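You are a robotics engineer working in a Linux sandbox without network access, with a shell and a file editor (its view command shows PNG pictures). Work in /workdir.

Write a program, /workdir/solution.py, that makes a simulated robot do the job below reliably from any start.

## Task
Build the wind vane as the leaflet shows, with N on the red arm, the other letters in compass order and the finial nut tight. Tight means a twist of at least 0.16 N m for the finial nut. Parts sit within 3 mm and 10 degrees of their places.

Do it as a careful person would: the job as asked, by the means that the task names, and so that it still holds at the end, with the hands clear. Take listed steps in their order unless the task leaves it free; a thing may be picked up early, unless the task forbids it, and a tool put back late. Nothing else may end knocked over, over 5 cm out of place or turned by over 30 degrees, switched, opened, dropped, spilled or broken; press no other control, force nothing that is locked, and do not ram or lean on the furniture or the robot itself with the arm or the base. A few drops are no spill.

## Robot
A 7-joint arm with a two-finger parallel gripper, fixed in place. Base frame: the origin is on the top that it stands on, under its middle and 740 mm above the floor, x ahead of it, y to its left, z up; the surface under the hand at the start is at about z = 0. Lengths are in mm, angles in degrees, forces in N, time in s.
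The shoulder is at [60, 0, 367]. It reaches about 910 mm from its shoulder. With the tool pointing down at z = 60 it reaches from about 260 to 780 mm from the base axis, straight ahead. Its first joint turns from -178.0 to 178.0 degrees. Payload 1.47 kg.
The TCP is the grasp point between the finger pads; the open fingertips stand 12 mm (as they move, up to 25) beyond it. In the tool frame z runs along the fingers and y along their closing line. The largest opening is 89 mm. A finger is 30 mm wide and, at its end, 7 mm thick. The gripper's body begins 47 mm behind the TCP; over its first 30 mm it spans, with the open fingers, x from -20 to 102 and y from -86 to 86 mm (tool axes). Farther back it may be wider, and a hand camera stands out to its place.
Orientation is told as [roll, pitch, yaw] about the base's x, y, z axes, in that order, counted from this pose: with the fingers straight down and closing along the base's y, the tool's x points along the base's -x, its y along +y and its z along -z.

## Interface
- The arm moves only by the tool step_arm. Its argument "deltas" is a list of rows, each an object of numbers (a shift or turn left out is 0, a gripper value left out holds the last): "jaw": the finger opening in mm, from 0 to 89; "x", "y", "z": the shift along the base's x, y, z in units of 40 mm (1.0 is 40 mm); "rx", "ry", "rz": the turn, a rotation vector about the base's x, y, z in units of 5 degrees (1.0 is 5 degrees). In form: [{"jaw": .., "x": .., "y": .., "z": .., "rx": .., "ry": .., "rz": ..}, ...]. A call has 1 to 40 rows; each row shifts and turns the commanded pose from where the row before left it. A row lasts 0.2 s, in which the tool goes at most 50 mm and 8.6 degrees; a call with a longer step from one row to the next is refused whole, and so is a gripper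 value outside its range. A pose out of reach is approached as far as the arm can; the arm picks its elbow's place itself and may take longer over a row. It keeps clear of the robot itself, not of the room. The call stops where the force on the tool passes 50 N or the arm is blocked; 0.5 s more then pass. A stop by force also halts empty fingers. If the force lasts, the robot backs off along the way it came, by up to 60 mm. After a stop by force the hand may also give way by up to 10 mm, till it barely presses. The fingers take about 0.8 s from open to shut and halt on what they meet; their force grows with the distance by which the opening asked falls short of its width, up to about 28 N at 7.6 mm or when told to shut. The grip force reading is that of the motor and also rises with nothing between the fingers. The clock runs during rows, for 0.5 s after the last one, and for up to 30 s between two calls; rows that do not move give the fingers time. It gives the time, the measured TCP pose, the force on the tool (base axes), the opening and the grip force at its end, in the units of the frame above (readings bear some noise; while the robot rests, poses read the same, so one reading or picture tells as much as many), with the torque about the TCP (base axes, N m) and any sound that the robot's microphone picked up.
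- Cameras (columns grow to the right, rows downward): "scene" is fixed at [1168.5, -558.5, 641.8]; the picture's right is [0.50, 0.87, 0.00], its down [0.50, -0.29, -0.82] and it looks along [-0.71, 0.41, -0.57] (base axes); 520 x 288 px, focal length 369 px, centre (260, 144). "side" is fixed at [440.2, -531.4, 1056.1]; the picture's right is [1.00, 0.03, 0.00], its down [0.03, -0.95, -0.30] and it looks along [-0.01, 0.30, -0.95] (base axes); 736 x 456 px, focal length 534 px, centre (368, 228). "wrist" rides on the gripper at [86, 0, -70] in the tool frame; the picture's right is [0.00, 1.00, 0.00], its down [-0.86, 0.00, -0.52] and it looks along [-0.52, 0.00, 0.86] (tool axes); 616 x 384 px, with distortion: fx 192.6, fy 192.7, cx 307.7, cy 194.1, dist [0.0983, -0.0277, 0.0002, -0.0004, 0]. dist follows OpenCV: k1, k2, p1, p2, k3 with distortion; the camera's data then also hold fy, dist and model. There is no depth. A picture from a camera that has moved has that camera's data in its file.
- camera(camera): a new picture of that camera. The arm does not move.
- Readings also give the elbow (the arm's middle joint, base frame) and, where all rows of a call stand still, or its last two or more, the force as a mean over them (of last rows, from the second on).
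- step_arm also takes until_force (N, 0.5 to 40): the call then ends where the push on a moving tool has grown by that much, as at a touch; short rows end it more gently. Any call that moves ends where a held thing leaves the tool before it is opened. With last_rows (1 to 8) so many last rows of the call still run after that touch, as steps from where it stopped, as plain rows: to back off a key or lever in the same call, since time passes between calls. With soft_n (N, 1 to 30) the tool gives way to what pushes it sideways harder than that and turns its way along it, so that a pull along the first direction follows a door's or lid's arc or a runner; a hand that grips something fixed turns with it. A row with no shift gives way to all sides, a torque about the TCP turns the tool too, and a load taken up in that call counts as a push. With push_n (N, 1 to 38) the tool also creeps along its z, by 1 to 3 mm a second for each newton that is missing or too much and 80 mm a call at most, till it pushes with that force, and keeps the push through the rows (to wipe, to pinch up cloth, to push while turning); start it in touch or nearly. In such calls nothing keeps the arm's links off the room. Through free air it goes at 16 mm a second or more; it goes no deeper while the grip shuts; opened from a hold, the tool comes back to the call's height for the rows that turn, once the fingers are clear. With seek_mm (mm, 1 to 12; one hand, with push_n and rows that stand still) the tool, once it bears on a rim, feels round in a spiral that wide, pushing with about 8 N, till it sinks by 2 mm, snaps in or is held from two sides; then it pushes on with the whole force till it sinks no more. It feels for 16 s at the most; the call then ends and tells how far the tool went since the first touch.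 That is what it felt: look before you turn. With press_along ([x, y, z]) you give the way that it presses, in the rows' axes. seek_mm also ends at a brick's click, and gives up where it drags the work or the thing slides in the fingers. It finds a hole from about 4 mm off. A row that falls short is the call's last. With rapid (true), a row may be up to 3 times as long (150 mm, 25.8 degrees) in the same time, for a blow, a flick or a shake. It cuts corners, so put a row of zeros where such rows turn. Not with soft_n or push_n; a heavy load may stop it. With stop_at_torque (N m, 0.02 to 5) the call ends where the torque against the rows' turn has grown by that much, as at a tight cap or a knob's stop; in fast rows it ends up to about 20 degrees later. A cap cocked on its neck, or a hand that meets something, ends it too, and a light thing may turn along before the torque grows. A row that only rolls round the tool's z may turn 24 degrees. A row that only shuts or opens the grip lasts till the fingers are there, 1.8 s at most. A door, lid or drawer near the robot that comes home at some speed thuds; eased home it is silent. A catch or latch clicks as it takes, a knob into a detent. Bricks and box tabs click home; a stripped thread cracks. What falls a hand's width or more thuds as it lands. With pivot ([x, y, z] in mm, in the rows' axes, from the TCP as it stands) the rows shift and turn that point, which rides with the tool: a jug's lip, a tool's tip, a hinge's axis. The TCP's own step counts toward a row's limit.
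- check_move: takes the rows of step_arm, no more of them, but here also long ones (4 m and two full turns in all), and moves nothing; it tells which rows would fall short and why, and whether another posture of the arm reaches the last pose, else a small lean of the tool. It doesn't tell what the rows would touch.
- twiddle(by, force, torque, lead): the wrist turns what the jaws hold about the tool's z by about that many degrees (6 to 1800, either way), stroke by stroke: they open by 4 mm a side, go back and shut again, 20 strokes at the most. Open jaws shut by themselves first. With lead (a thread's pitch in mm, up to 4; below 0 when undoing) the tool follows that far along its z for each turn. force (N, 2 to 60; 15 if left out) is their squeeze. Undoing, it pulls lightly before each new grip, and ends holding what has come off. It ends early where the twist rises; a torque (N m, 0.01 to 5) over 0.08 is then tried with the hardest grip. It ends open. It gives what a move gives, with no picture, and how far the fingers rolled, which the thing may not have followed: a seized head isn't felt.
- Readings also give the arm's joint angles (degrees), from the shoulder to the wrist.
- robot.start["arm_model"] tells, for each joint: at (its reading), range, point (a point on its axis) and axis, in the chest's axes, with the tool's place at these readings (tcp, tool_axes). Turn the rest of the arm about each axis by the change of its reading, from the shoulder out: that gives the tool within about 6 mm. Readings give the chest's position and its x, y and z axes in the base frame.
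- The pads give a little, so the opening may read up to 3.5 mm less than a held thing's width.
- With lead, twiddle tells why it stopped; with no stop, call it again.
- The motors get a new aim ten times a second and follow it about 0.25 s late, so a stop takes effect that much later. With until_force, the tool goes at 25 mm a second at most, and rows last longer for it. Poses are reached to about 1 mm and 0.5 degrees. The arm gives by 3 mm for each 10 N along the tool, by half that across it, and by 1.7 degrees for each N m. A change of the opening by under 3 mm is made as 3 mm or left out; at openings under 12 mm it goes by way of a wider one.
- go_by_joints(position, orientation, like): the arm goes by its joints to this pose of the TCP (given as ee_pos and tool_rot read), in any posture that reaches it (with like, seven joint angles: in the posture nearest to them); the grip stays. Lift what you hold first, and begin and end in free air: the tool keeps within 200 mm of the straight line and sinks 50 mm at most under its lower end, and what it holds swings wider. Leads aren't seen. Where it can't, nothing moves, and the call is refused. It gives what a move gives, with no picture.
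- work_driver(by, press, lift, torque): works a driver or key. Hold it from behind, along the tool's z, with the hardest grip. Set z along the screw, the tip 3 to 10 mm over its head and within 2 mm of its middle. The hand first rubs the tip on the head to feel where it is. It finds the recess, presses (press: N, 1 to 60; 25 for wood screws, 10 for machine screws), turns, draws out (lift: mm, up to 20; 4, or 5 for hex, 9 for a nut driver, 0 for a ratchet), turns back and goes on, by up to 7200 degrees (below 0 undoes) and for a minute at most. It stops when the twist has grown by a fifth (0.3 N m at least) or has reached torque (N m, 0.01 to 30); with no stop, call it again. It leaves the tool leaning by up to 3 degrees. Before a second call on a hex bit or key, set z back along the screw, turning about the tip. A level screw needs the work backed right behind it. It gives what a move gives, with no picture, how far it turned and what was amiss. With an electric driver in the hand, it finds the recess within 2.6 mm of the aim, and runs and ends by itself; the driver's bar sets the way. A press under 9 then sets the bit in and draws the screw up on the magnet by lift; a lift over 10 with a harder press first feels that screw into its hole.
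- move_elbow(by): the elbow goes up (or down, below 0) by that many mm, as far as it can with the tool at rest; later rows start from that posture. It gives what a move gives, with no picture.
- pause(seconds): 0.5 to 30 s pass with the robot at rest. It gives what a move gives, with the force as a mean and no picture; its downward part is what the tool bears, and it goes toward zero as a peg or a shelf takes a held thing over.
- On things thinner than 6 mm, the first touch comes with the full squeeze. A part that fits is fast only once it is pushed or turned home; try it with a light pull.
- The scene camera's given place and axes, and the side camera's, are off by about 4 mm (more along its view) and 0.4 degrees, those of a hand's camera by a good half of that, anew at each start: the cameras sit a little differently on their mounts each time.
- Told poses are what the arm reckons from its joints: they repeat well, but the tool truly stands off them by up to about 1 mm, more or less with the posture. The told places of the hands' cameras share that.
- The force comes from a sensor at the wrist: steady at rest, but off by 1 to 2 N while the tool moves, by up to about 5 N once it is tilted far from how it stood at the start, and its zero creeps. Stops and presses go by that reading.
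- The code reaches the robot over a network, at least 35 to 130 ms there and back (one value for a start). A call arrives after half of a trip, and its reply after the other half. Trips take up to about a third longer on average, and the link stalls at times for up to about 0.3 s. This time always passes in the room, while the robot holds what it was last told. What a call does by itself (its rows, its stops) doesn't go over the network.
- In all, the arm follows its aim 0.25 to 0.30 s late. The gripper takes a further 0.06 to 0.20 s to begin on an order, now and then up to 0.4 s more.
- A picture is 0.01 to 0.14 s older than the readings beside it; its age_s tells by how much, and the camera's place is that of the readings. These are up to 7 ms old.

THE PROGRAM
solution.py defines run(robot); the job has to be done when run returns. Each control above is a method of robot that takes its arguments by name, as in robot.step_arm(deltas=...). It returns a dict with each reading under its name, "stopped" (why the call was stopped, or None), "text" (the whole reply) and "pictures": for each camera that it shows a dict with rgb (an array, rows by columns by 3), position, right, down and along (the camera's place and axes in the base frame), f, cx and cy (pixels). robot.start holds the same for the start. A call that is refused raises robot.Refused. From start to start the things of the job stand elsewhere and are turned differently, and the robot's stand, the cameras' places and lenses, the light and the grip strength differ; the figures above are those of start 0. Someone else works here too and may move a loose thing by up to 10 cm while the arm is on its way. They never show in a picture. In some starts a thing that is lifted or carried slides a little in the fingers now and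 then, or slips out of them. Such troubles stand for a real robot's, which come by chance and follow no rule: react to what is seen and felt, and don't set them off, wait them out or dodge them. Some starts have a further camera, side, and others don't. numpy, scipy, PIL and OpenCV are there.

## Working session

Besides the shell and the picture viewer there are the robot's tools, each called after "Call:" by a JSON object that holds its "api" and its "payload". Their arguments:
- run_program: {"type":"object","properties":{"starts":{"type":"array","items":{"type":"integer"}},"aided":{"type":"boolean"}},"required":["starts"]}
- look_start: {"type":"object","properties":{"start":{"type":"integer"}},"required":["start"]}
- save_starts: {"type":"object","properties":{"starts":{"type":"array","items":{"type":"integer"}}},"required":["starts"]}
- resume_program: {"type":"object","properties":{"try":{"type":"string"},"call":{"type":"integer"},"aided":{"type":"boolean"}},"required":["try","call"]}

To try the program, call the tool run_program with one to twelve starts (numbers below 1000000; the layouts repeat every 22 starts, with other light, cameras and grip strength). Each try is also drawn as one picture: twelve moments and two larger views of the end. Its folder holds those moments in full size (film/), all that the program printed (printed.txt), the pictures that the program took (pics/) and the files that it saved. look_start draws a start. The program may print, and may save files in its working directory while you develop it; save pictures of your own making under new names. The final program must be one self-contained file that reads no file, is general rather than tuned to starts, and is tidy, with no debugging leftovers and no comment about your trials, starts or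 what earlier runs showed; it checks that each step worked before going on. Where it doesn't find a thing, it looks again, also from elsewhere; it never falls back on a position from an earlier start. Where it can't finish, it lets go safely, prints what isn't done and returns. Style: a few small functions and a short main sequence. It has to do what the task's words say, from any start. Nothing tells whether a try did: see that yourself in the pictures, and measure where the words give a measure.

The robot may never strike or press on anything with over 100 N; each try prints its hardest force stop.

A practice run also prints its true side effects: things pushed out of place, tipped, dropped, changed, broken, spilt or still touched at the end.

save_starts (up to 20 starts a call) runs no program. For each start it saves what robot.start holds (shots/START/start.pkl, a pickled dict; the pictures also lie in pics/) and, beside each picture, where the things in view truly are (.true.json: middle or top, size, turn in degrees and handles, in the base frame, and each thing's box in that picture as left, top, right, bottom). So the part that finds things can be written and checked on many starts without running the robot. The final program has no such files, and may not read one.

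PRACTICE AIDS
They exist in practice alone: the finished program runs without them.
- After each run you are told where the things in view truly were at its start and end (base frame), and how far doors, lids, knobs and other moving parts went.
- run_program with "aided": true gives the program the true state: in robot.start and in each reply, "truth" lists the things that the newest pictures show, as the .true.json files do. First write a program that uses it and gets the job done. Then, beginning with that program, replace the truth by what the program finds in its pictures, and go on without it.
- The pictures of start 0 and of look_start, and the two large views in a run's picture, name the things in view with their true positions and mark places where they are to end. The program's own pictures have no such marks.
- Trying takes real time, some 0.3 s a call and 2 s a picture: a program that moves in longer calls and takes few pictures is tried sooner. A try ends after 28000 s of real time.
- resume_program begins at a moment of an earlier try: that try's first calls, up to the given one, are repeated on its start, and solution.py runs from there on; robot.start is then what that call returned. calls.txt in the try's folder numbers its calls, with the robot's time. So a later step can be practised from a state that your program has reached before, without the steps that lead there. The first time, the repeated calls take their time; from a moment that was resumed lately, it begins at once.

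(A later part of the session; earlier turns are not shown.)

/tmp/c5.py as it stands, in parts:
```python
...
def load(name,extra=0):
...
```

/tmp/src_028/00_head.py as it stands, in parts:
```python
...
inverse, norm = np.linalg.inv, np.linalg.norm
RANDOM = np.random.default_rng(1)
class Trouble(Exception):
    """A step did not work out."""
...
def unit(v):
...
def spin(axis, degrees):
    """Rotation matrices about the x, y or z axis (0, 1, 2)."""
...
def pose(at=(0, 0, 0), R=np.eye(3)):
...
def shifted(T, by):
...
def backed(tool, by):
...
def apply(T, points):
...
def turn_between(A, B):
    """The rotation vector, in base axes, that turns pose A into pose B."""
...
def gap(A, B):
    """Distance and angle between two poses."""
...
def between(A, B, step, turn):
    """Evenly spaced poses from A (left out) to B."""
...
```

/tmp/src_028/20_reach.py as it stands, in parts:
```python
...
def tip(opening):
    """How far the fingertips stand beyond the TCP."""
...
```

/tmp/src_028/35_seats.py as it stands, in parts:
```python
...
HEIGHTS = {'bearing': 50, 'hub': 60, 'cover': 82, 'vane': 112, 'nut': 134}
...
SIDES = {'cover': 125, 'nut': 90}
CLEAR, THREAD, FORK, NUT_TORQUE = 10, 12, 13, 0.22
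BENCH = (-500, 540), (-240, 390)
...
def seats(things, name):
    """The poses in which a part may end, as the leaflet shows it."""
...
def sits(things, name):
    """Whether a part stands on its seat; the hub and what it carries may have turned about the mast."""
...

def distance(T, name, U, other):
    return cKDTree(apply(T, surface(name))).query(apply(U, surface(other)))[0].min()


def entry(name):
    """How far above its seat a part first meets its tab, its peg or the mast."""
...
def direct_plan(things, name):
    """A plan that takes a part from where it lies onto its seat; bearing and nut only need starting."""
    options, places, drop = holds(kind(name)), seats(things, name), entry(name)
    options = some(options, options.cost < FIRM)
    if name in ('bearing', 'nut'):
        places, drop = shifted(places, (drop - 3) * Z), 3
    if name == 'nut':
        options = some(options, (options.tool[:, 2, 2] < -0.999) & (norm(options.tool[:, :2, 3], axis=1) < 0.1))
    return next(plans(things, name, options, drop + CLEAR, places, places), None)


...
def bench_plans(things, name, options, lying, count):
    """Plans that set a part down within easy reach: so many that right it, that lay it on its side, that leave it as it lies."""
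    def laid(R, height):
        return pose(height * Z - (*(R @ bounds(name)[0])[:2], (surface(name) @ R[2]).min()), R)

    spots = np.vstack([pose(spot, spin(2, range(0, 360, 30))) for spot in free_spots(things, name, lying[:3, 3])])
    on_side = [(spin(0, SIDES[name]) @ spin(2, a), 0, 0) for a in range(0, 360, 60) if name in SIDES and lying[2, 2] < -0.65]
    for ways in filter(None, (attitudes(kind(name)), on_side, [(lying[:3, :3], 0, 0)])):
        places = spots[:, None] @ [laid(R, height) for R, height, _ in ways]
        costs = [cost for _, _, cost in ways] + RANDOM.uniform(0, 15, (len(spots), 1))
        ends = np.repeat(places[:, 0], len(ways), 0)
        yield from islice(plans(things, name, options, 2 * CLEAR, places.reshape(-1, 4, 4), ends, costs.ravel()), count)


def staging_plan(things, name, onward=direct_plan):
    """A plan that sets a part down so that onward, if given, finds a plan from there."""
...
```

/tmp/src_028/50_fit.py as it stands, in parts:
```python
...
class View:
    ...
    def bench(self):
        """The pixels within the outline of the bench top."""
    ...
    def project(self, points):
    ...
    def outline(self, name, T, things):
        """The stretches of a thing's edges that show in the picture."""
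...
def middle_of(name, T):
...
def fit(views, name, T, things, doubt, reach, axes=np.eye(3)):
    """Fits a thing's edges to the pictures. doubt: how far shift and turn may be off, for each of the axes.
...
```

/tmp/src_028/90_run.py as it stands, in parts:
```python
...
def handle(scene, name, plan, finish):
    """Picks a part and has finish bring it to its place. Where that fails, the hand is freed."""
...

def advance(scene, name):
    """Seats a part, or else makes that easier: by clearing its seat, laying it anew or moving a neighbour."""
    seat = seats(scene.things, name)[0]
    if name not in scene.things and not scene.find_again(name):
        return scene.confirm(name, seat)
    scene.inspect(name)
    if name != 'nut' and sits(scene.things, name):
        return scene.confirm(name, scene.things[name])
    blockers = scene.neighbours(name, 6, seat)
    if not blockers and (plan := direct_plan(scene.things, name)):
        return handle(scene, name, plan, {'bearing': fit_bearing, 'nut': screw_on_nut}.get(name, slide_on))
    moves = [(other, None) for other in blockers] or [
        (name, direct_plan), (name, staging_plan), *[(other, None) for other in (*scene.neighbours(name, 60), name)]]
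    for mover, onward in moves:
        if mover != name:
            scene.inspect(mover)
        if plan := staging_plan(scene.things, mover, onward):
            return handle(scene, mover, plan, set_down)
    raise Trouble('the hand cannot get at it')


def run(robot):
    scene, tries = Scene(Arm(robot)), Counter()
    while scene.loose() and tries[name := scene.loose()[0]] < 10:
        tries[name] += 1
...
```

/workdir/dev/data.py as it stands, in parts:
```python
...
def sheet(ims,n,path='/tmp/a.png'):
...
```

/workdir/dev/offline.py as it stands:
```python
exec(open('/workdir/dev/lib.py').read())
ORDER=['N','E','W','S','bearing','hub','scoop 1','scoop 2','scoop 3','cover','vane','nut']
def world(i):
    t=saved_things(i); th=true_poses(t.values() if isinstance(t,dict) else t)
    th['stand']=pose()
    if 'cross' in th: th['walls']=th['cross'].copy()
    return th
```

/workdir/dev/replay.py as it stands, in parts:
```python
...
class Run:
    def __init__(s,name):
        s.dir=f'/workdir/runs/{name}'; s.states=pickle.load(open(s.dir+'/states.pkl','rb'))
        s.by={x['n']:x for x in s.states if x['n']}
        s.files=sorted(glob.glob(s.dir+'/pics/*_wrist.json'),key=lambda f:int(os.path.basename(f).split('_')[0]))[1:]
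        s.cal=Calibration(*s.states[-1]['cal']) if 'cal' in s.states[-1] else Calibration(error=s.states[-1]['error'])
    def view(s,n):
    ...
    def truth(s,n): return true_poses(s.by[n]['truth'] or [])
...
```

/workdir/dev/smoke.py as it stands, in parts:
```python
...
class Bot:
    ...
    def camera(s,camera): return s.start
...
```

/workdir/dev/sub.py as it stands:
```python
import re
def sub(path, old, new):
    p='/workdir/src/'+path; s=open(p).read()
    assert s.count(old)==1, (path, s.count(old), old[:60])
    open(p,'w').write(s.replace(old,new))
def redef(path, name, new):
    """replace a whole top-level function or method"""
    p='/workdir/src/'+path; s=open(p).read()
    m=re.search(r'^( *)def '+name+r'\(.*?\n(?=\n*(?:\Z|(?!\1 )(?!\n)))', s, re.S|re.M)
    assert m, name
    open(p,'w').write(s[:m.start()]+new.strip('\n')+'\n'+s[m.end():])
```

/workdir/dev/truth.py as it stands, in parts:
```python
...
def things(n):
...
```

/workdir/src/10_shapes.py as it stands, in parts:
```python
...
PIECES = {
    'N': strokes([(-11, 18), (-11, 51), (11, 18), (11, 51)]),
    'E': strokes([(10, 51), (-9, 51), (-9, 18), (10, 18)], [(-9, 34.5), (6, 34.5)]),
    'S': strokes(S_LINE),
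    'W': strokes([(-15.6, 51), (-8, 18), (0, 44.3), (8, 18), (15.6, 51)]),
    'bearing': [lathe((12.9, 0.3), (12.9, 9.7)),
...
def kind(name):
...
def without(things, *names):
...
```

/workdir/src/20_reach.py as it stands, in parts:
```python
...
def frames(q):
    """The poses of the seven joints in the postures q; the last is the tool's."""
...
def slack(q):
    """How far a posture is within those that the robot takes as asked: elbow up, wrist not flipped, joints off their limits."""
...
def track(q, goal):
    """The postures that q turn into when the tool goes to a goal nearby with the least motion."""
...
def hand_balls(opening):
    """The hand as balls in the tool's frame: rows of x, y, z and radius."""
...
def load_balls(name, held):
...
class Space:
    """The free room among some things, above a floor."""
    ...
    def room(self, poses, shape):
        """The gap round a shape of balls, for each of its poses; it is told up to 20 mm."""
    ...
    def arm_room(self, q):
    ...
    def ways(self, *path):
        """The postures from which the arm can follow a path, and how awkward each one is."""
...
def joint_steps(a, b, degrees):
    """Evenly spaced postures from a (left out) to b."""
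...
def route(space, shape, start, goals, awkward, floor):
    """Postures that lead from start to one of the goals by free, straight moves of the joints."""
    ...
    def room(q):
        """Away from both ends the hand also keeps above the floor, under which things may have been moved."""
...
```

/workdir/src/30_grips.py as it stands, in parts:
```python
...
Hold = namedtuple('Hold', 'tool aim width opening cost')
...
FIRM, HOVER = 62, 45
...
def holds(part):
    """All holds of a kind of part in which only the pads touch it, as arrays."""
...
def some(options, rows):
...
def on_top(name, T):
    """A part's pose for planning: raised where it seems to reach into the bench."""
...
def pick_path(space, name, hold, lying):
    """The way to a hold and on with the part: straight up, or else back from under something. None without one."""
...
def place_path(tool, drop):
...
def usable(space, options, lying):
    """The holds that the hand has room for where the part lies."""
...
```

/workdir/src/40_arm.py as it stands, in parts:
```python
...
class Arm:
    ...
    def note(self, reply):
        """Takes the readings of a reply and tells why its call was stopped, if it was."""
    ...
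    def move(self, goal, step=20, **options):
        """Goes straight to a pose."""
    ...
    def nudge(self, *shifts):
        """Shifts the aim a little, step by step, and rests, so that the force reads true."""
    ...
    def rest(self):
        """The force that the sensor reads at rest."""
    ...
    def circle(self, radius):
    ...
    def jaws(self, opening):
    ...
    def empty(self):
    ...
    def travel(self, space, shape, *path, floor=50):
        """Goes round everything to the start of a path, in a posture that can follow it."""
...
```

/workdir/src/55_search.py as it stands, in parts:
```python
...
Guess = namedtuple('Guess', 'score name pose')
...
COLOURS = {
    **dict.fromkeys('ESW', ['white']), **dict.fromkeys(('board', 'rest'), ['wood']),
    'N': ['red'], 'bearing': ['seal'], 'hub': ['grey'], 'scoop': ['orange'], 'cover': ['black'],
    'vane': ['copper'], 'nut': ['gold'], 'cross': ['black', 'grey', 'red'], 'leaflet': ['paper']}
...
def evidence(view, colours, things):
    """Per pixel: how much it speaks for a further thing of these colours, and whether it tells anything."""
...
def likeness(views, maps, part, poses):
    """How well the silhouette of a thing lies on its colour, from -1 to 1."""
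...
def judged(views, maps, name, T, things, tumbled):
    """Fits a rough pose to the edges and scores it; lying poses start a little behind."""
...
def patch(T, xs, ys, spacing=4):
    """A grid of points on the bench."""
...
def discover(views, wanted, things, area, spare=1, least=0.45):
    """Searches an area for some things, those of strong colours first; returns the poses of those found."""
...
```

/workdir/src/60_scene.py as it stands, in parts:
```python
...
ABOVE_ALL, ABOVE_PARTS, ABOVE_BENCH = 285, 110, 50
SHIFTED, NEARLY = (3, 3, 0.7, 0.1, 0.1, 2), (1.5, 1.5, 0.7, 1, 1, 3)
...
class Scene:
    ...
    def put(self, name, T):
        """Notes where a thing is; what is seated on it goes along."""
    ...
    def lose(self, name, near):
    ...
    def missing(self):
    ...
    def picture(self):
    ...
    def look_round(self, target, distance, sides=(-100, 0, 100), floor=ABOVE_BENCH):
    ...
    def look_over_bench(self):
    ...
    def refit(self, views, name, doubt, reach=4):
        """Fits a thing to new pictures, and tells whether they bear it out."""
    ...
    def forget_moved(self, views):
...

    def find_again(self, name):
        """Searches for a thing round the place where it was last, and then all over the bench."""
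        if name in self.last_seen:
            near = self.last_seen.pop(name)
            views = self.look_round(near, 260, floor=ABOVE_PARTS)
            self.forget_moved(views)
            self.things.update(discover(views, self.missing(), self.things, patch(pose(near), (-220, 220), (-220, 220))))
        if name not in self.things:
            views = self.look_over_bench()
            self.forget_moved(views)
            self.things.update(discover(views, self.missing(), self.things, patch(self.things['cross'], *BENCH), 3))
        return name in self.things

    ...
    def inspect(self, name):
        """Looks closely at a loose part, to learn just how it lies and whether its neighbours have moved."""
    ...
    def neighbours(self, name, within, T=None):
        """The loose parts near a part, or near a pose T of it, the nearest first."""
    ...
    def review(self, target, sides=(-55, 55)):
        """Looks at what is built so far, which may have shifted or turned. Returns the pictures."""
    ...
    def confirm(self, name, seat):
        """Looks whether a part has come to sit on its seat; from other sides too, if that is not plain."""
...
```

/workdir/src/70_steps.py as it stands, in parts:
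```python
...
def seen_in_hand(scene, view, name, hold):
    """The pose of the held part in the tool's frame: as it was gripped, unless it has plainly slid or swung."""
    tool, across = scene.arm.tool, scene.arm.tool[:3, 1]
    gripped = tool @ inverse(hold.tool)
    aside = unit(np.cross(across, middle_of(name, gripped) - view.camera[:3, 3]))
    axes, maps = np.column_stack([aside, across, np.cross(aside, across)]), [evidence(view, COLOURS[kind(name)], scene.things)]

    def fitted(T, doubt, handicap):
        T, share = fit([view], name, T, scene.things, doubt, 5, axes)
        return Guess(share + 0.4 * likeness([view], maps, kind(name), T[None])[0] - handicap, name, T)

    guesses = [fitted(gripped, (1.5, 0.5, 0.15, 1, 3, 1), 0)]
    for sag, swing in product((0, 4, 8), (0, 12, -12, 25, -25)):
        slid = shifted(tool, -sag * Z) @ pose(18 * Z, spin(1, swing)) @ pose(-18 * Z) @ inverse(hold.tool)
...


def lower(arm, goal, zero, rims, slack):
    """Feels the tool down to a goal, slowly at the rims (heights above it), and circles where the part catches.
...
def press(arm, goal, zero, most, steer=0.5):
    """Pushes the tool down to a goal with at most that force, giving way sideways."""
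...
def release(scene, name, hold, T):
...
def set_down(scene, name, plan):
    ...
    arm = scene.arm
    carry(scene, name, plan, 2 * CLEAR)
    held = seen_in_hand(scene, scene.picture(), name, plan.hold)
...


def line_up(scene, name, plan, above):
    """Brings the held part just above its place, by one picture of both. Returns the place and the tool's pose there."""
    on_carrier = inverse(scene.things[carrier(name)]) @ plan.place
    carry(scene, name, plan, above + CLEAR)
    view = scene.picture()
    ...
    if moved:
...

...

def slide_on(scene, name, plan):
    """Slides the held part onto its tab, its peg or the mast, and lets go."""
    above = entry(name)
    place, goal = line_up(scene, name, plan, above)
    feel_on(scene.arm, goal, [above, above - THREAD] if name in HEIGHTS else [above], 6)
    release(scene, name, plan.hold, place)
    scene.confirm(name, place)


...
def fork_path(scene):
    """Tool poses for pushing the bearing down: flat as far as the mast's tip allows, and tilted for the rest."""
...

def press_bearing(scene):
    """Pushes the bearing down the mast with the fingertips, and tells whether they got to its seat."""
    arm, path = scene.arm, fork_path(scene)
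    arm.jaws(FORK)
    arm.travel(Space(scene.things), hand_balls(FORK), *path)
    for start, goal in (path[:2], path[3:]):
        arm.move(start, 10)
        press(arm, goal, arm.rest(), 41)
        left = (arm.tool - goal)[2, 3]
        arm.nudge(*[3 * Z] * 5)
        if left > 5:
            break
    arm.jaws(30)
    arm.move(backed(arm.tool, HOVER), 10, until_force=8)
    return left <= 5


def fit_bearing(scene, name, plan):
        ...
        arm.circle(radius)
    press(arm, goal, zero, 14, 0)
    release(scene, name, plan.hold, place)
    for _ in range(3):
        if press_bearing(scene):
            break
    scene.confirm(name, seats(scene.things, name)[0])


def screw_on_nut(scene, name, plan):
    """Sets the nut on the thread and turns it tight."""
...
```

```bash
cd /workdir; sed -i "s/    if 'cross' in th: th\['walls'\]=th\['cross'\].copy()/    if 'cross' in th: th['walls']=th['cross'].copy()\n    if 'leaflet' in th: th['easel']=th.pop('leaflet')/" dev/offline.py
sed -i "s/^        s.by={x\['n'\]:x for x in s.states if x\['n'\]}/        for x in s.states:\n            if 'leaflet' in x['things']: x['things']['easel']=x['things'].pop('leaflet')\n&/" dev/replay.py
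cat > /tmp/e.py <<'E'
exec(open('/workdir/dev/sub.py').read())
sub('70_steps.py',"product((0, 4, 8), (0, 12, -12, 25, -25))","product(range(0, SAG + 8, 4), (0, 12, -12, 25, -25))")
sub('35_seats.py',"CLEAR, THREAD, FORK, NUT_TORQUE = 10, 12, 13, 0.22","CLEAR, SAG, THREAD, FORK, NUT_TORQUE = 10, 25, 12, 13, 0.22")
E
python /tmp/e.py
cat > dev/inhand.py <<'E'
exec(open('/workdir/dev/replay.py').read())
from types import SimpleNamespace as NS
np.set_printoptions(precision=1,suppress=True,linewidth=200)
for run in sys.argv[1:]:
    R=Run(run)
    for st in R.states:
        if 'hold' not in st: continue
        name,hold,v=st['held'],Hold(*st['hold']),R.view(st['n']); t=time.time()
        sc=NS(arm=NS(tool=st['tool']),things=st['things']); T=st['tool']@seen_in_hand(sc,v,name,hold)
        th=R.truth(st['n']); nom=st['tool']@inverse(hold.tool)
        ks=[k for k in th if kind(k)==kind(name)]
        if not ks: print(run,st['n'],name,'no truth'); continue
        k=min(ks,key=lambda k:norm(middle_of(k,th[k])-middle_of(k,nom)))
        a,b=middle_of(k,nom)-middle_of(k,th[k]),middle_of(k,T)-middle_of(k,th[k])
        if norm(a)>2 or norm(b)>2: print(run,st['n'],name,'nominal',a,'used',b,turn_between(nom,T),'%.1fs'%(time.time()-t))
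E
OMP_NUM_THREADS=1 python dev/inhand.py 028_start2 028_start7 028_start4 028_start11
```

```text
028_start2 29 E nominal [-0.8 -1.8 22.7] used [ 0.4 -0.5 -1.1] [ 2.3 -1.9 -0.4] 0.7s
028_start2 30 E nominal [-1.1 -0.1 24.3] used [-0.6 -0.6 -0.6] [ 0.7 -0.7  0.2] 0.7s
028_start2 47 W nominal [ 0.6 -0.6  2.8] used [ 1.4 -1.7  1.8] [ 0.9  1.1 -0.6] 0.7s
028_start7 22 N nominal [0.4 0.1 2.6] used [-0.1 -0.3  1.9] [-1.2  2.3  0.1] 0.7s
028_start7 29 E nominal [ 1.3  0.8 12.9] used [1.  1.1 4.9] [ 2.5 -3.4 -0.7] 0.7s
028_start7 30 E nominal [ 1.4 -1.2 15.7] used [ 2.5 -2.2 -1. ] [ 7.5  4.6 -0.2] 0.7s
028_start7 37 E nominal [-5.3 -1.2 25.4] used [-5.3 -0.2 -7.7] [-17.8  19.4   1.3] 0.7s
028_start7 38 E nominal [-2.5 -0.9 26.1] used [-1.2 -0.5 -2.1] [ 0.3 -0.4  0. ] 0.6s
028_start7 45 E nominal [-0.2 -0.5  2.9] used [0.2 0.3 2. ] [ 1.2 -1.8 -0.6] 0.7s
028_start7 73 hub nominal [ 0.4 -0.8  2.3] used [ 0.8 -0.   2. ] [ 0.2 -0.6  0.2] 1.1s
028_start7 80 scoop 1 nominal [ 1.1  2.1 -2.8] used [ 0.9  1.8 -2.9] [ 4.1 -3.2  1. ] 1.0s
028_start7 87 scoop 2 nominal [-2.1  0.4  1.8] used [-3.6  0.9 -1.3] [ 1.9 -1.8  1.8] 0.9s
028_start7 94 scoop 3 nominal [ 0.8  0.2 -2.4] used [ 0.6  0.3 -2.5] [-0.1  0.2  0.3] 0.7s
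028_start4 42 N nominal [-0.5 -0.6  2.5] used [-0.3  0.   0.6] [ 0.2  1.  -0.4] 0.8s
028_start11 24 scoop 1 nominal [-0.4  2.  -0.2] used [-0.3  1.2 -0.3] [-1.4  1.  -0.2] 0.7s
028_start11 71 scoop 1 nominal [-1.7  1.1 -0.3] used [-1.9  1.1 -0.5] [-0.3  2.5  1.4] 0.9s
028_start11 83 scoop 2 nominal [ 0.1 -1.  -2. ] used [-0.1 -1.3 -2.1] [2.2 1.7 0.3] 0.5s
028_start11 112 scoop 3 nominal [ 1.8 -2.7  1.8] used [ 1.9 -2.6 -0. ] [-4.6 -2.3  1.2] 1.0s
028_start11 126 vane nominal [ 0.8  1.2 -1.6] used [ 1.   1.3 -1.8] [ 0.7 -0.9  0.2] 1.3s
```

```bash
cd /workdir; cat > /tmp/t.py <<'E'
exec(open('/workdir/dev/replay.py').read())
from types import SimpleNamespace as NS
ims=[]
for run,n in (('028_start7',29),('028_start7',37),('028_start7',30),('028_start7',22),('028_start2',29),('028_start2',47)):
    R=Run(run); st=R.by[n]; name,hold,v=st['held'],Hold(*st['hold']),R.view(n)
    sc=NS(arm=NS(tool=st['tool']),things=st['things']); T=st['tool']@seen_in_hand(sc,v,name,hold)
    im=np.uint8(255*(v.rgb/255)**.75); c=v.project(middle_of(name,T)[None])[0].astype(int); S=3
    im=cv2.resize(im[c[1]-70:c[1]+70,c[0]-70:c[0]+70],None,fx=S,fy=S,interpolation=cv2.INTER_CUBIC)
    for p in v.project(apply(T,v.outline(name,T,st['things'])[:,0])): cv2.circle(im,tuple((((p-c+70+.5)*S-.5)*16).astype(int).tolist()),14,(255,0,255),-1,cv2.LINE_AA,4)
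    ims.append(im)
sheet(ims,3)
E
OMP_NUM_THREADS=1 python /tmp/t.py
```

```text
(no output)
```

View /tmp/a.png

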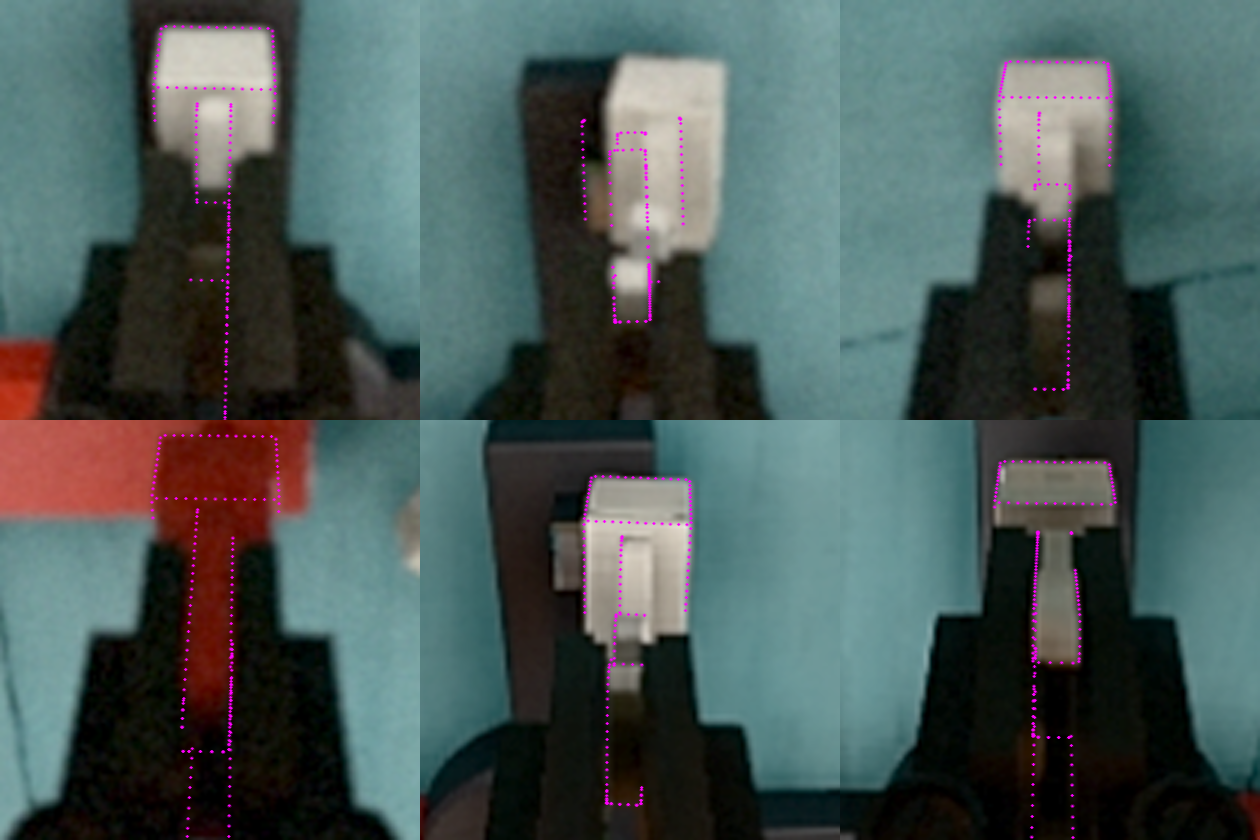

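```bash
cd /workdir; cat > /tmp/e.py <<'E'
exec(open('/workdir/dev/sub.py').read())
redef('70_steps.py','seen_in_hand','''
def seen_in_hand(scene, view, name, hold):
    """The pose of the held part in the tool's frame: as it was gripped, unless it has plainly slid down or swung."""
    tool, across = scene.arm.tool, scene.arm.tool[:3, 1]
    gripped, down = tool @ inverse(hold.tool), unit(across * across[2] - Z)
    sight = middle_of(name, gripped) - view.camera[:3, 3]
    maps = [evidence(view, COLOURS[kind(name)], scene.things)]

    def fitted(T, third, doubt, handicap):
        aside = unit(np.cross(across, third))
        T, share = fit([view], name, T, scene.things, doubt, 5, np.column_stack([aside, across, np.cross(aside, across)]))
        return Guess(share + 0.4 * likeness([view], maps, kind(name), T[None])[0] - handicap, name, T)

    guesses = [fitted(gripped, sight, (1.5, 0.5, 0.15, 1, 3, 1), 0)]
    for sag in range(3, SAG + 8, 3):
        guesses.append(fitted(shifted(gripped, sag * down), down, (0.3, 0.5, 3, 1, 0.7, 1), 0.03))
    for sag, swing in product((0, 5, 10), (12, -12, 25, -25)):
        swung = shifted(tool, sag * down) @ pose(18 * Z, spin(1, swing)) @ pose(-18 * Z) @ inverse(hold.tool)
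        guesses.append(fitted(swung, sight, (2, 0.5, 0.7, 1, 4, 1), 0.12))
    return inverse(tool) @ max(guesses, key=lambda found: found.score).pose
''')
E
python /tmp/e.py; OMP_NUM_THREADS=1 python dev/inhand.py 028_start2 028_start7 028_start4 028_start11
```

```text
028_start2 29 E nominal [-0.8 -1.8 22.7] used [ 0.5 -0.5 -1. ] [ 2.  -1.8 -0.3] 0.4s
028_start2 30 E nominal [-1.1 -0.1 24.3] used [-1.  -0.7 -1.2] [ 0.7 -0.6  0.2] 0.3s
028_start2 47 W nominal [ 0.6 -0.6  2.8] used [ 0.3 -0.9 -0.8] [ 0.4  0.3 -0.2] 0.4s
028_start7 22 N nominal [0.4 0.1 2.6] used [ 0.4  0.  -0.8] [ 0.4  0.1 -0. ] 0.4s
028_start7 29 E nominal [ 1.3  0.8 12.9] used [1.  1.  2.8] [-0.6 -0.2 -0.2] 0.3s
028_start7 30 E nominal [ 1.4 -1.2 15.7] used [ 1.6 -0.9  1.7] [-0.1  0.1 -0.4] 0.3s
028_start7 37 E nominal [-5.3 -1.2 25.4] used [-6.1 -1.3 26.1] [ 0.2  0.2 -0. ] 0.4s
028_start7 38 E nominal [-2.5 -0.9 26.1] used [-2.  -0.5 -3.2] [ 0.3 -0.5  0.1] 0.3s
028_start7 45 E nominal [-0.2 -0.5  2.9] used [0.2 0.3 2. ] [ 1.2 -1.8 -0.6] 0.3s
028_start7 73 hub nominal [ 0.4 -0.8  2.3] used [ 0.2 -0.8 -2.8] [-0.4  0.7 -0.1] 0.6s
028_start7 80 scoop 1 nominal [ 1.1  2.1 -2.8] used [ 0.9  1.8 -2.9] [ 4.1 -3.2  1. ] 0.5s
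028_start7 87 scoop 2 nominal [-2.1  0.4  1.8] used [-2.5  0.6 -1.2] [ 2.4 -0.5  1.8] 0.4s
028_start7 94 scoop 3 nominal [ 0.8  0.2 -2.4] used [ 0.8  0.1 -3.2] [ 0.9 -0.6  0.7] 0.4s
028_start7 99 scoop 3 nominal [ 1.1 -1.5 -0.1] used [ 1.6 -1.8 -1.6] [-0.1  1.4 -0.5] 0.4s
028_start4 42 N nominal [-0.5 -0.6  2.5] used [-0.3  0.   0.6] [ 0.2  1.  -0.4] 0.4s
028_start11 24 scoop 1 nominal [-0.4  2.  -0.2] used [-0.3  1.2 -0.3] [-1.4  1.  -0.2] 0.4s
028_start11 64 hub nominal [0.7 0.9 0.3] used [-0.1  0.8 -2.1] [ 0.6  0.8 -0.1] 0.5s
028_start11 71 scoop 1 nominal [-1.7  1.1 -0.3] used [-1.9  1.1 -0.5] [-0.3  2.5  1.4] 0.5s
028_start11 83 scoop 2 nominal [ 0.1 -1.  -2. ] used [-0.1 -1.3 -2.1] [2.2 1.7 0.3] 0.3s
028_start11 88 scoop 2 nominal [1.1 1.5 0.2] used [ 1.2  2.  -0.9] [-0.7 -0.1  0.8] 0.5s
028_start11 112 scoop 3 nominal [ 1.8 -2.7  1.8] used [ 1.9 -2.6 -0. ] [-4.6 -2.3  1.2] 0.5s
028_start11 126 vane nominal [ 0.8  1.2 -1.6] used [ 1.   1.3 -1.8] [ 0.7 -0.9  0.2] 0.7s
```

```bash
cd /workdir; grep -h -i -A3 "twiddle\|torque asked" runs/021_*/log.txt runs/021_*/printed.txt | cut -c1-420 | head -30; grep -h "STOP.*torque" runs/02[68]*/log.txt | cut -c1-300; python - <<'E'
import pickle
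for i in range(24):
    s=pickle.load(open(f'/workdir/shots/{i}/start.pkl','rb'))
    print(i,[k for k in s if k not in ('pictures',)] if i==0 else '',end=' ')
E
```

```text
twiddle        t=321 [-0.   -0.36  7.  ] F [-0.7  0.2 -0.3] w 42.3 
clock: 320.7
ee_pos: [549.2, -134.3, 170.1]
tool_rot: [-0.4, -0.3, 29.8]
--
twiddle        t=382 [0.8  0.04 3.4 ] F [-0.5  0.2 -0.1] w 42.3 
clock: 381.9
ee_pos: [550.0, -133.9, 166.5]
tool_rot: [-0.9, -0.1, -30.7]
--
twiddle        t=451 [ 0.6  -0.26  0.4 ] F [-0.8  0.1 -0.5] w 42.8 the twist at the wrist rose to the torque asked for
clock: 451.1
ee_pos: [549.8, -134.2, 163.5]
tool_rot: [0.4, 0.6, 74.4]
--
stopped: the twist at the wrist rose to the torque asked for
   true [([549.0, -134.0, 148.0], -61.0, 0), ([549.0, -134.0, 73.0], -180.0, 0)]
twiddle        t=463 [ 0.6  -0.06  0.3 ] F [-0.7  0.3 -0.2] w 42.1 the twist at the wrist rose to the torque asked for
clock: 463.0
ee_pos: [549.8, -134.0, 163.4]
tool_rot: [0.3, 0.6, 71.5]
--
stopped: the twist at the wrist rose to the torque asked for
   true [([549.0, -134.0, 148.0], -63.0, 0), ([549.0, -134.0, 73.0], -180.0, 0)]
back           t=466 [ 1.2   0.34 45.1 ] F [-0.8  0.  -0.3] w 42.1 
   true [([549.0, -134.0, 148.0], -63.0, 0), ([549.0, -134.0, 73.0], -180.0, 0)]
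 1427    STOP the twist at the wrist rose to the torque asked for [438.7 209.5 164.5] [-0.6  1.   0.9] 42.0
 1633    STOP the twist at the wrist rose to the torque asked for [470.  166.5 165. ] [ 0.   0.1 -0.7] 42.1
0 ['stopped', 'text', 'clock', 'ee_pos', 'tool_rot', 'wrist_force', 'moment', 'gripper_width', 'gripper_force', 'joint angles', 'elbow', 'chest position', 'chest axes', 'arm_model'] 1  2  3  4  5  6  7  8  9  10  11  12  13  14  15  16  17  18  19  20  21  22  23  
```

```bash
cd /workdir; cat > /tmp/e.py <<'E'
exec(open('/workdir/dev/sub.py').read())
sub('70_steps.py',"(0.3, 0.5, 3, 1, 0.7, 1), 0.03)","(0.3, 0.5, 3, 1, 0.7, 1), 0.05)")
sub('35_seats.py',"CLEAR, SAG, THREAD, FORK, NUT_TORQUE = 10, 25, 12, 13, 0.22",
"THREAD, FORK, NUT_TORQUE, NUT_LEAD = 12, 13, 0.21, 1.5\n# A part may slide down in the fingers by SAG, so it is carried to a LOFT above its place.\nCLEAR, SAG, LOFT = 10, 25, 35")
sub('35_seats.py',"drop + CLEAR, places","drop + LOFT, places")
sub('35_seats.py',"options, 2 * CLEAR, places","options, LOFT, places")
sub('35_seats.py','''def distance(T''','''def on_mast(things, name):
    T = inverse(things['cross']) @ things[name]
    return norm(T[:2, 3]) < 4 and T[2, 2] > np.cos(np.radians(15))


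def distance(T''')
redef('70_steps.py','pick','''
def grip(scene, name, hold):
    """Shuts the jaws on a part. Returns the hold as it has turned out, and the poses that lift the part."""
    arm, lying = scene.arm, on_top(name, scene.things[name])
    path = pick_path(Space(without(scene.things, name)), name, hold, lying)
    arm.jaws(hold.opening)
    arm.travel(Space(scene.things), hand_balls(hold.opening), *path)
    if not scene.refit([scene.picture()], name, NEARLY):
        raise Trouble('it is not where it was')
    above, tool, *lift = scene.things[name] @ inverse(lying) @ path
    if arm.move(backed(tool, 25), 10, until_force=6) or arm.move(tool, 5, until_force=6):
        arm.move(above)
        raise Trouble('the hand met something')
    arm.jaws(0)
    if not arm.holds(hold):
        arm.jaws(hold.opening)
        arm.move(above)
        raise Trouble('the jaws missed it')
    return hold._replace(tool=hold.tool @ pose((inverse(tool) @ arm.tool)[:3, 3] * (1, 0, 1))), lift


def pick(scene, name, hold):
    """Takes a part up, and returns the hold as it has turned out."""
    hold, lift = grip(scene, name, hold)
    del scene.things[name]
    for goal in lift:
        scene.arm.move(goal, 8, until_force=12)
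    return hold
''')
redef('70_steps.py','carry','''
def carry(scene, name, plan, above):
    """Brings the held part to the loft above its place, which it first meets at that height."""
    arm, tool = scene.arm, plan.place @ plan.hold.tool
    loads = [load_balls(name, inverse(tool) @ shifted(plan.place, -sag * Z)) for sag in (0, SAG)]
    if not arm.empty():
        arm.travel(Space(scene.things), np.vstack([hand_balls(plan.hold.width), *loads]), *place_path(tool, above + LOFT))
    if arm.empty():
        raise Trouble('it slipped out')
''')
sub('70_steps.py',"carry(scene, name, plan, 2 * CLEAR)","carry(scene, name, plan, 0)")
sub('70_steps.py',"carry(scene, name, plan, above + CLEAR)","carry(scene, name, plan, above)")
redef('70_steps.py','feel_on','''
def feel_on(scene, name, plan, rims, slack, beyond=0):
    """Lowers the held part to its place, which it returns. Where it stays on the rim, it is tried a little aside and looked at anew."""
    arm = scene.arm
    for turns in ((0, 1, 2), (0, 3, 4), (5, 6, 7)):
        place, goal = line_up(scene, name, plan, rims[0])
        plan, zero = plan._replace(place=place), arm.rest()
        for turn in turns:
            aside = 1.2 * np.sqrt(turn) * spin(2, 137.5 * turn) @ X
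            if lower(arm, shifted(goal, aside - beyond * Z), zero, np.add(rims, beyond), slack + beyond):
                return place
            arm.nudge(2 * Z, 2 * Z)
        arm.move(shifted(goal, (rims[0] + LOFT) * Z), 4)
    raise Trouble('it does not go on')
''')
redef('70_steps.py','slide_on','''
def slide_on(scene, name, plan):
    """Slides the held part onto its tab, its peg or the mast, and lets go."""
    above = entry(name)
    place = feel_on(scene, name, plan, [above, above - THREAD] if name in HEIGHTS else [above], 6)
    release(scene, name, plan.hold, place)
    scene.confirm(name, place)
''')
redef('70_steps.py','press_bearing','''
def press_bearing(scene):
    """Pushes the bearing down the mast with the fingertips."""
    arm, path = scene.arm, fork_path(scene)
    arm.jaws(FORK)
    arm.travel(Space(scene.things), hand_balls(FORK), *path)
    for start, goal in (path[:2], path[3:]):
        arm.move(start, 10)
        press(arm, goal, arm.rest(), 41)
        left = (arm.tool - goal)[2, 3]
        arm.nudge(*[3 * Z] * 5)
        if left > 5:
            break
    arm.jaws(30)
    arm.move(backed(arm.tool, HOVER), 10, until_force=8)
    scene.confirm('bearing', seats(scene.things, 'bearing')[0])
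''')
sub('70_steps.py',"""    press(arm, goal, zero, 14, 0)
    release(scene, name, plan.hold, place)
    for _ in range(3):
        if press_bearing(scene):
            break
    scene.confirm(name, seats(scene.things, name)[0])
""","""    press(arm, shifted(goal, -3 * Z), zero, 14, 0)
    release(scene, name, plan.hold, place)
    press_bearing(scene)
""")
redef('70_steps.py','screw_on_nut','''
def tighten_nut(scene, hold):
    """Turns the gripped nut tight. After each turn the pads are set so low that they cover it all the way down."""
    arm, seat = scene.arm, seats(scene.things, 'nut')[0]
    low = pose((*arm.tool[:2, 3], seat[2, 3] + 3 + tip(hold.width)), arm.tool[:3, :3])
    for _ in range(10):
        stop = arm.note(arm.robot.twiddle(by=360, force=15, torque=NUT_TORQUE, lead=NUT_LEAD)) or ''
        if 'torque asked for' in stop or arm.empty():
            break
        arm.move(low, 3, until_force=6)
    release(scene, 'nut', hold, seat)
    if 'torque asked for' not in stop:
        scene.lose('nut', seat[:3, 3])
        raise Trouble('it does not get tight')
    scene.confirm('nut', seat)


def screw_on_nut(scene, name, plan):
    """Sets the nut on the thread and turns it tight."""
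    feel_on(scene, name, plan, [3], 1.2, beyond=2)
    if not scene.arm.holds(plan.hold):
        raise Trouble('it slipped out')
    tighten_nut(scene, plan.hold)
''')
redef('60_scene.py','find_again','''
    def find_on_cross(self, name):
        """Looks whether a part has got onto its seat, or hangs on the mast above it."""
        top = entry(name) if name in HEIGHTS else 0
        heights = {0, *range(top, 0 if name == 'bearing' else max(top - 20, 0), -4)}
        places = [shifted(seat, height * Z) for height in heights for seat in seats(self.things, name)[:3]]
        views = self.review(middle_of(name, shifted(places[0], top / 2 * Z)))
        maps = [evidence(view, COLOURS[kind(name)], self.things) for view in views]
        found = max((judged(views, maps, name, T, self.things, True) for T in places), key=lambda found: found.score)
        if found.score > 0.6:
            self.put(name, found.pose)
        return name in self.things

    def find_again(self, name):
        """Searches for a thing round the place where it was last, and then all over the bench."""
        if name in self.last_seen:
            near = self.last_seen.pop(name)
            views = self.look_round(near, 260, floor=ABOVE_PARTS)
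            self.forget_moved(views)
            self.things.update(discover(views, self.missing(), self.things, patch(pose(near), *[(-220, 220)] * 2), 1, 0.6))
        if name not in self.things:
            views = self.look_over_bench()
            self.forget_moved(views)
            self.things.update(discover(views, self.missing(), self.things, patch(self.things['cross'], *BENCH), 3))
        return name in self.things
''')
redef('90_run.py','advance','''
def advance(scene, name):
    """Seats a part, or else makes that easier: by clearing its seat, laying it anew or moving a neighbour."""
    if not (name in scene.things or scene.find_on_cross(name) or scene.find_again(name)):
        raise Trouble('it is not to be seen')
    scene.inspect(name)
    if name != 'nut' and sits(scene.things, name):
        return scene.confirm(name, scene.things[name])
    if name == 'bearing' and on_mast(scene.things, name):
        return press_bearing(scene)
    blockers = scene.neighbours(name, 6, seats(scene.things, name)[0])
    if not blockers and (plan := direct_plan(scene.things, name)):
        if name == 'nut' and on_mast(scene.things, name):
            return tighten_nut(scene, grip(scene, name, plan.hold)[0])
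        return handle(scene, name, plan, {'bearing': fit_bearing, 'nut': screw_on_nut}.get(name, slide_on))
    moves = [(other, None) for other in blockers] or [
        (name, direct_plan), (name, staging_plan), *[(other, None) for other in (*scene.neighbours(name, 60), name)]]
    for mover, onward in moves:
        if mover != name:
            scene.inspect(mover)
        if plan := staging_plan(scene.things, mover, onward):
            return handle(scene, mover, plan, set_down)
    raise Trouble('the hand cannot get at it')
''')
E
python /tmp/e.py; cat dev/smoke.py; cat dev/lib.py
cat > dev/carries.py <<'E'
exec(open('/workdir/dev/offline.py').read())
# offline: route from the end of each pick to the loft above the place
def test(th,name,p,above):
    path=pick_path(Space(without(th,name)),name,p.hold,on_top(name,th[name])); sp=Space(without(th,name))
    q,awk=Space(th).ways(*path); q=q[np.argmin(awk+RANDOM.random(len(q))*60)][None]
    for A,B in zip(path,path[1:]):
        for g in between(A,B,20,10): q=track(q,g)
    tool=p.place@p.hold.tool
    loads=[load_balls(name,inverse(tool)@shifted(p.place,-s*Z)) for s in (0,SAG)]
    t=time.time()
    try: n=route(sp,np.vstack([hand_balls(p.hold.width),*loads]),q[0],*sp.ways(*place_path(tool,above+LOFT)),50)
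    except Trouble as e: return f'{name}:{e}({time.time()-t:.0f}s)'
    hops=sum(len(joint_steps(a,b,45)) for a,b in zip(n,n[1:]))
    return f'{name}:{hops}h/{time.time()-t:.0f}s' if hops>6 or time.time()-t>4 else ''
for i in range(int(sys.argv[1]),22,2):
    th=world(i); out=[]; t=time.time()
    if 'cross' not in th: continue
    for name in ORDER:
        if name not in th: continue
        for k in range(3):
            if p:=direct_plan(th,name): out.append(test(th,name,p,3 if name in('nut','bearing') else entry(name))); break
            p=staging_plan(th,name) or staging_plan(th,name,staging_plan)
            if not p: out.append(name+':NONE'); break
            out.append(test(th,name,p,0)); th[name]=p.end
        s=seats(th,name); th[name]=s[np.argmin(gap(s,p.place)[0])] if p else s[0]
    print(i,f'{time.time()-t:.0f}s',*filter(None,out),flush=True)
E
export OMP_NUM_THREADS=1; (timeout 550 python dev/carries.py 0 > /tmp/l0.txt 2>&1 &); timeout 550 python dev/carries.py 1 > /tmp/l1.txt 2>&1; sleep 20; cat /tmp/l0.txt /tmp/l1.txt | cut -c1-330
```

```text
# runs the start of solution.py against a kinematic stand-in that replays pictures; only catches plain errors
import pickle,sys,os; os.chdir('/tmp')
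exec(open('/workdir/solution.py').read())
class Bot:
    class Refused(Exception): pass
    def __init__(s): s.start=pickle.load(open('/workdir/shots/0/start.pkl','rb')); s.r=dict(s.start,stopped=None); s.n=0; s.start['stopped']=None
    def step_arm(s,**k): return s.r
    def go_by_joints(s,position,orientation,like):
        s.n+=1
        if s.n>40: raise SystemExit('smoke ok')
        s.r=dict(s.r,ee_pos=position,tool_rot=orientation,**{'joint angles':like}); return s.r
    def camera(s,camera): return s.start
run(Bot())
import sys,glob,pickle,time,json
sys.path.insert(0,'/workdir/dev')
for _f in sorted(glob.glob('/workdir/src/*.py')): exec(compile(open(_f).read(),_f,'exec'))
exec(compile(open('/workdir/dev/truthpose.py').read(),'truthpose','exec'))
from truth import things as saved_things
np.set_printoptions(precision=2,suppress=True,linewidth=200)
def save(p,im): cv2.imwrite(p,np.ascontiguousarray(im[:,:,::-1]))
0 58s scoop 2:no free way for the arm(22s)
2 23s
4 14s
6 22s
8 18s
10 15s
12 12s
14 15s
16 20s
18 22s
1 28s scoop 1:7h/1s
3 26s
5 18s
7 17s
9 19s
11 23s E:no free way for the arm(5s) bearing:NONE
13 16s
15 17s
17 19s
21 20s
```

```bash
cd /workdir; cat > /tmp/t.py <<'E'
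exec(open('/workdir/dev/offline.py').read())
np.set_printoptions(precision=0)
def probe(th,name,p,above):
    path=pick_path(Space(without(th,name)),name,p.hold,on_top(name,th[name])); sp=Space(without(th,name))
    Q,awk=Space(th).ways(*path)
    tool=p.place@p.hold.tool
    loads=[load_balls(name,inverse(tool)@shifted(p.place,-s*Z)) for s in (0,SAG)]; shape=np.vstack([hand_balls(p.hold.width),*loads])
    G,ga=sp.ways(*place_path(tool,above+LOFT)); print(name,'starts',len(Q),'goals',len(G)); 
    for k in np.argsort(awk)[::max(len(Q)//5,1)]:
        q=Q[k][None]
        for A,B in zip(path,path[1:]):
            for g in between(A,B,20,10): q=track(q,g)
        try: n=route(sp,shape,q[0],G,ga,50); r=len(n)
        except Trouble: r='FAIL'
        print(q[0],'slack',slack(q),'arm',sp.arm_room(q),'hand',sp.room(frames(q)[:,6],shape),r)
    print('goals',G[np.argsort(ga)[::max(len(G)//4,1)]],sp.room(frames(G[:1])[:,6],shape))
for i,nm in ((11,'E'),(0,'scoop 2')):
    th=world(i)
    for n in ORDER[:ORDER.index(nm)]: th[n]=seats(th,n)[0]
    probe(th,nm,direct_plan(th,nm),entry(nm))
th=world(11)
for n in ORDER[:4]: th[n]=seats(th,n)[0]
o=usable(Space(without(th,'bearing')),holds('bearing'),th['bearing']); print(len(o.cost),th['bearing'][:3,3])
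sp=Space(without(th,'bearing'))
print(sum(bool(pick_path(sp,'bearing',some(o,i),th['bearing'])) for i in range(0,len(o.cost),5)))
E
OMP_NUM_THREADS=1 python /tmp/t.py; tail -1 /tmp/l0.txt
```

```text
E starts 15 goals 56
[ 14.   5. -63. 168. 131.  -3. -91.] slack [2.] arm [20.] hand [18.] FAIL
[ 18.   5. -66. 169. 129.  -3. -88.] slack [1.] arm [16.] hand [18.] FAIL
[  -5.    4.  -49.  166.  142.   -4. -107.] slack [1.] arm [20.] hand [18.] FAIL
[ -14.    4.  -43.  164.  150.   -5. -117.] slack [0.] arm [20.] hand [18.] FAIL
[-152.   -1.   59.  169. -127.   -2.  123.] slack [1.] arm [20.] hand [18.] FAIL
goals [[  91.   33.  -65.  144.   75.   33.  -82.]
 [-109.  -20.  134.  146.   59.   19.  -73.]
 [ 115.  -51. -107.  143.  -81.   41.   26.]
 [  18.   12.    3.  150.   23.    9.  -46.]] [8.]
scoop 2 starts 17 goals 69
[-20.  71.  -9.  47.  -1.  60.  79.] slack [11.] arm [20.] hand [17.] FAIL
[-27.  71.   6.  46. -18.  61.  85.] slack [10.] arm [20.] hand [17.] FAIL
[-11.  75. -32.  46.  24.  62.  71.] slack [10.] arm [20.] hand [17.] 4
[ -8.  77. -41.  45.  34.  64.  68.] slack [9.] arm [20.] hand [17.] FAIL
[163. -72. 163.  47.   7.  60.  76.] slack [3.] arm [20.] hand [17.] FAIL
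[-43.  81.  53.  43. -66.  74.  97.] slack [7.] arm [20.] hand [17.] 3
goals [[-104.   34.   83.  148.  -69.   37.   65.]
 [-100.   20.   78.  150.  -55.   25.   56.]
 [-112.  -15.  104.  153.   36.   17.  -10.]
 [  64.   10.  -74.  154.   24.   15.   -1.]
 [-102.  -54.   94.  147.   79.   50.  -37.]] [5.]
0 [196. 128.   0.]
0
20 14s
```

```bash
cd /workdir; cat > /tmp/t.py <<'E'
exec(open('/workdir/dev/replay.py').read())
ims=[]
for run in ('028_start11','028_start4','028_start7'):
    R=Run(run); E=[x for x in R.states if not x['n']][0]['things']['easel']; c=[]
    for n,st in R.by.items():
        if st['clock']>230 and run=='028_start4': continue
        p=apply(inverse(E),np.array([st['position']]))[0]
        c.append((-(p[1]-0.57*p[2]+97),n,p))
    for _,n,p in sorted(c,key=lambda x:x[0])[:40]:
        v=R.view(n); px=v.project(apply(E,np.array([[np.sign(p[0])*150,0,30]])))[0]
        if 100<px[0]<820 and 60<px[1]<520:
            im=np.uint8(255*(v.rgb/255)**.6)
            W=PIECES['easel'][0]
            for a in W:
                for b in W:
                    if (a!=b).sum()==1 or (a[0]==b[0]):
                        for q in v.project(apply(E,np.linspace(a,b,25))): cv2.circle(im,tuple(q.clip(-999,2000).astype(int).tolist()),1,(255,0,255),-1)
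            print(run,n,p.round()); ims.append(cv2.resize(im,None,fx=.7,fy=.7,interpolation=cv2.INTER_AREA))
            if len(ims)%2==0: break
sheet(ims[:6],2)
E
OMP_NUM_THREADS=1 python /tmp/t.py
```

```text
028_start11 54 [-284.   -4.  192.]
028_start11 34 [-655.  -31.  162.]
028_start4 31 [-141.  -58.  173.]
028_start4 32 [-193. -114.  169.]
028_start7 104 [ 378. -101.  160.]
028_start7 118 [ 314. -234.  142.]
```

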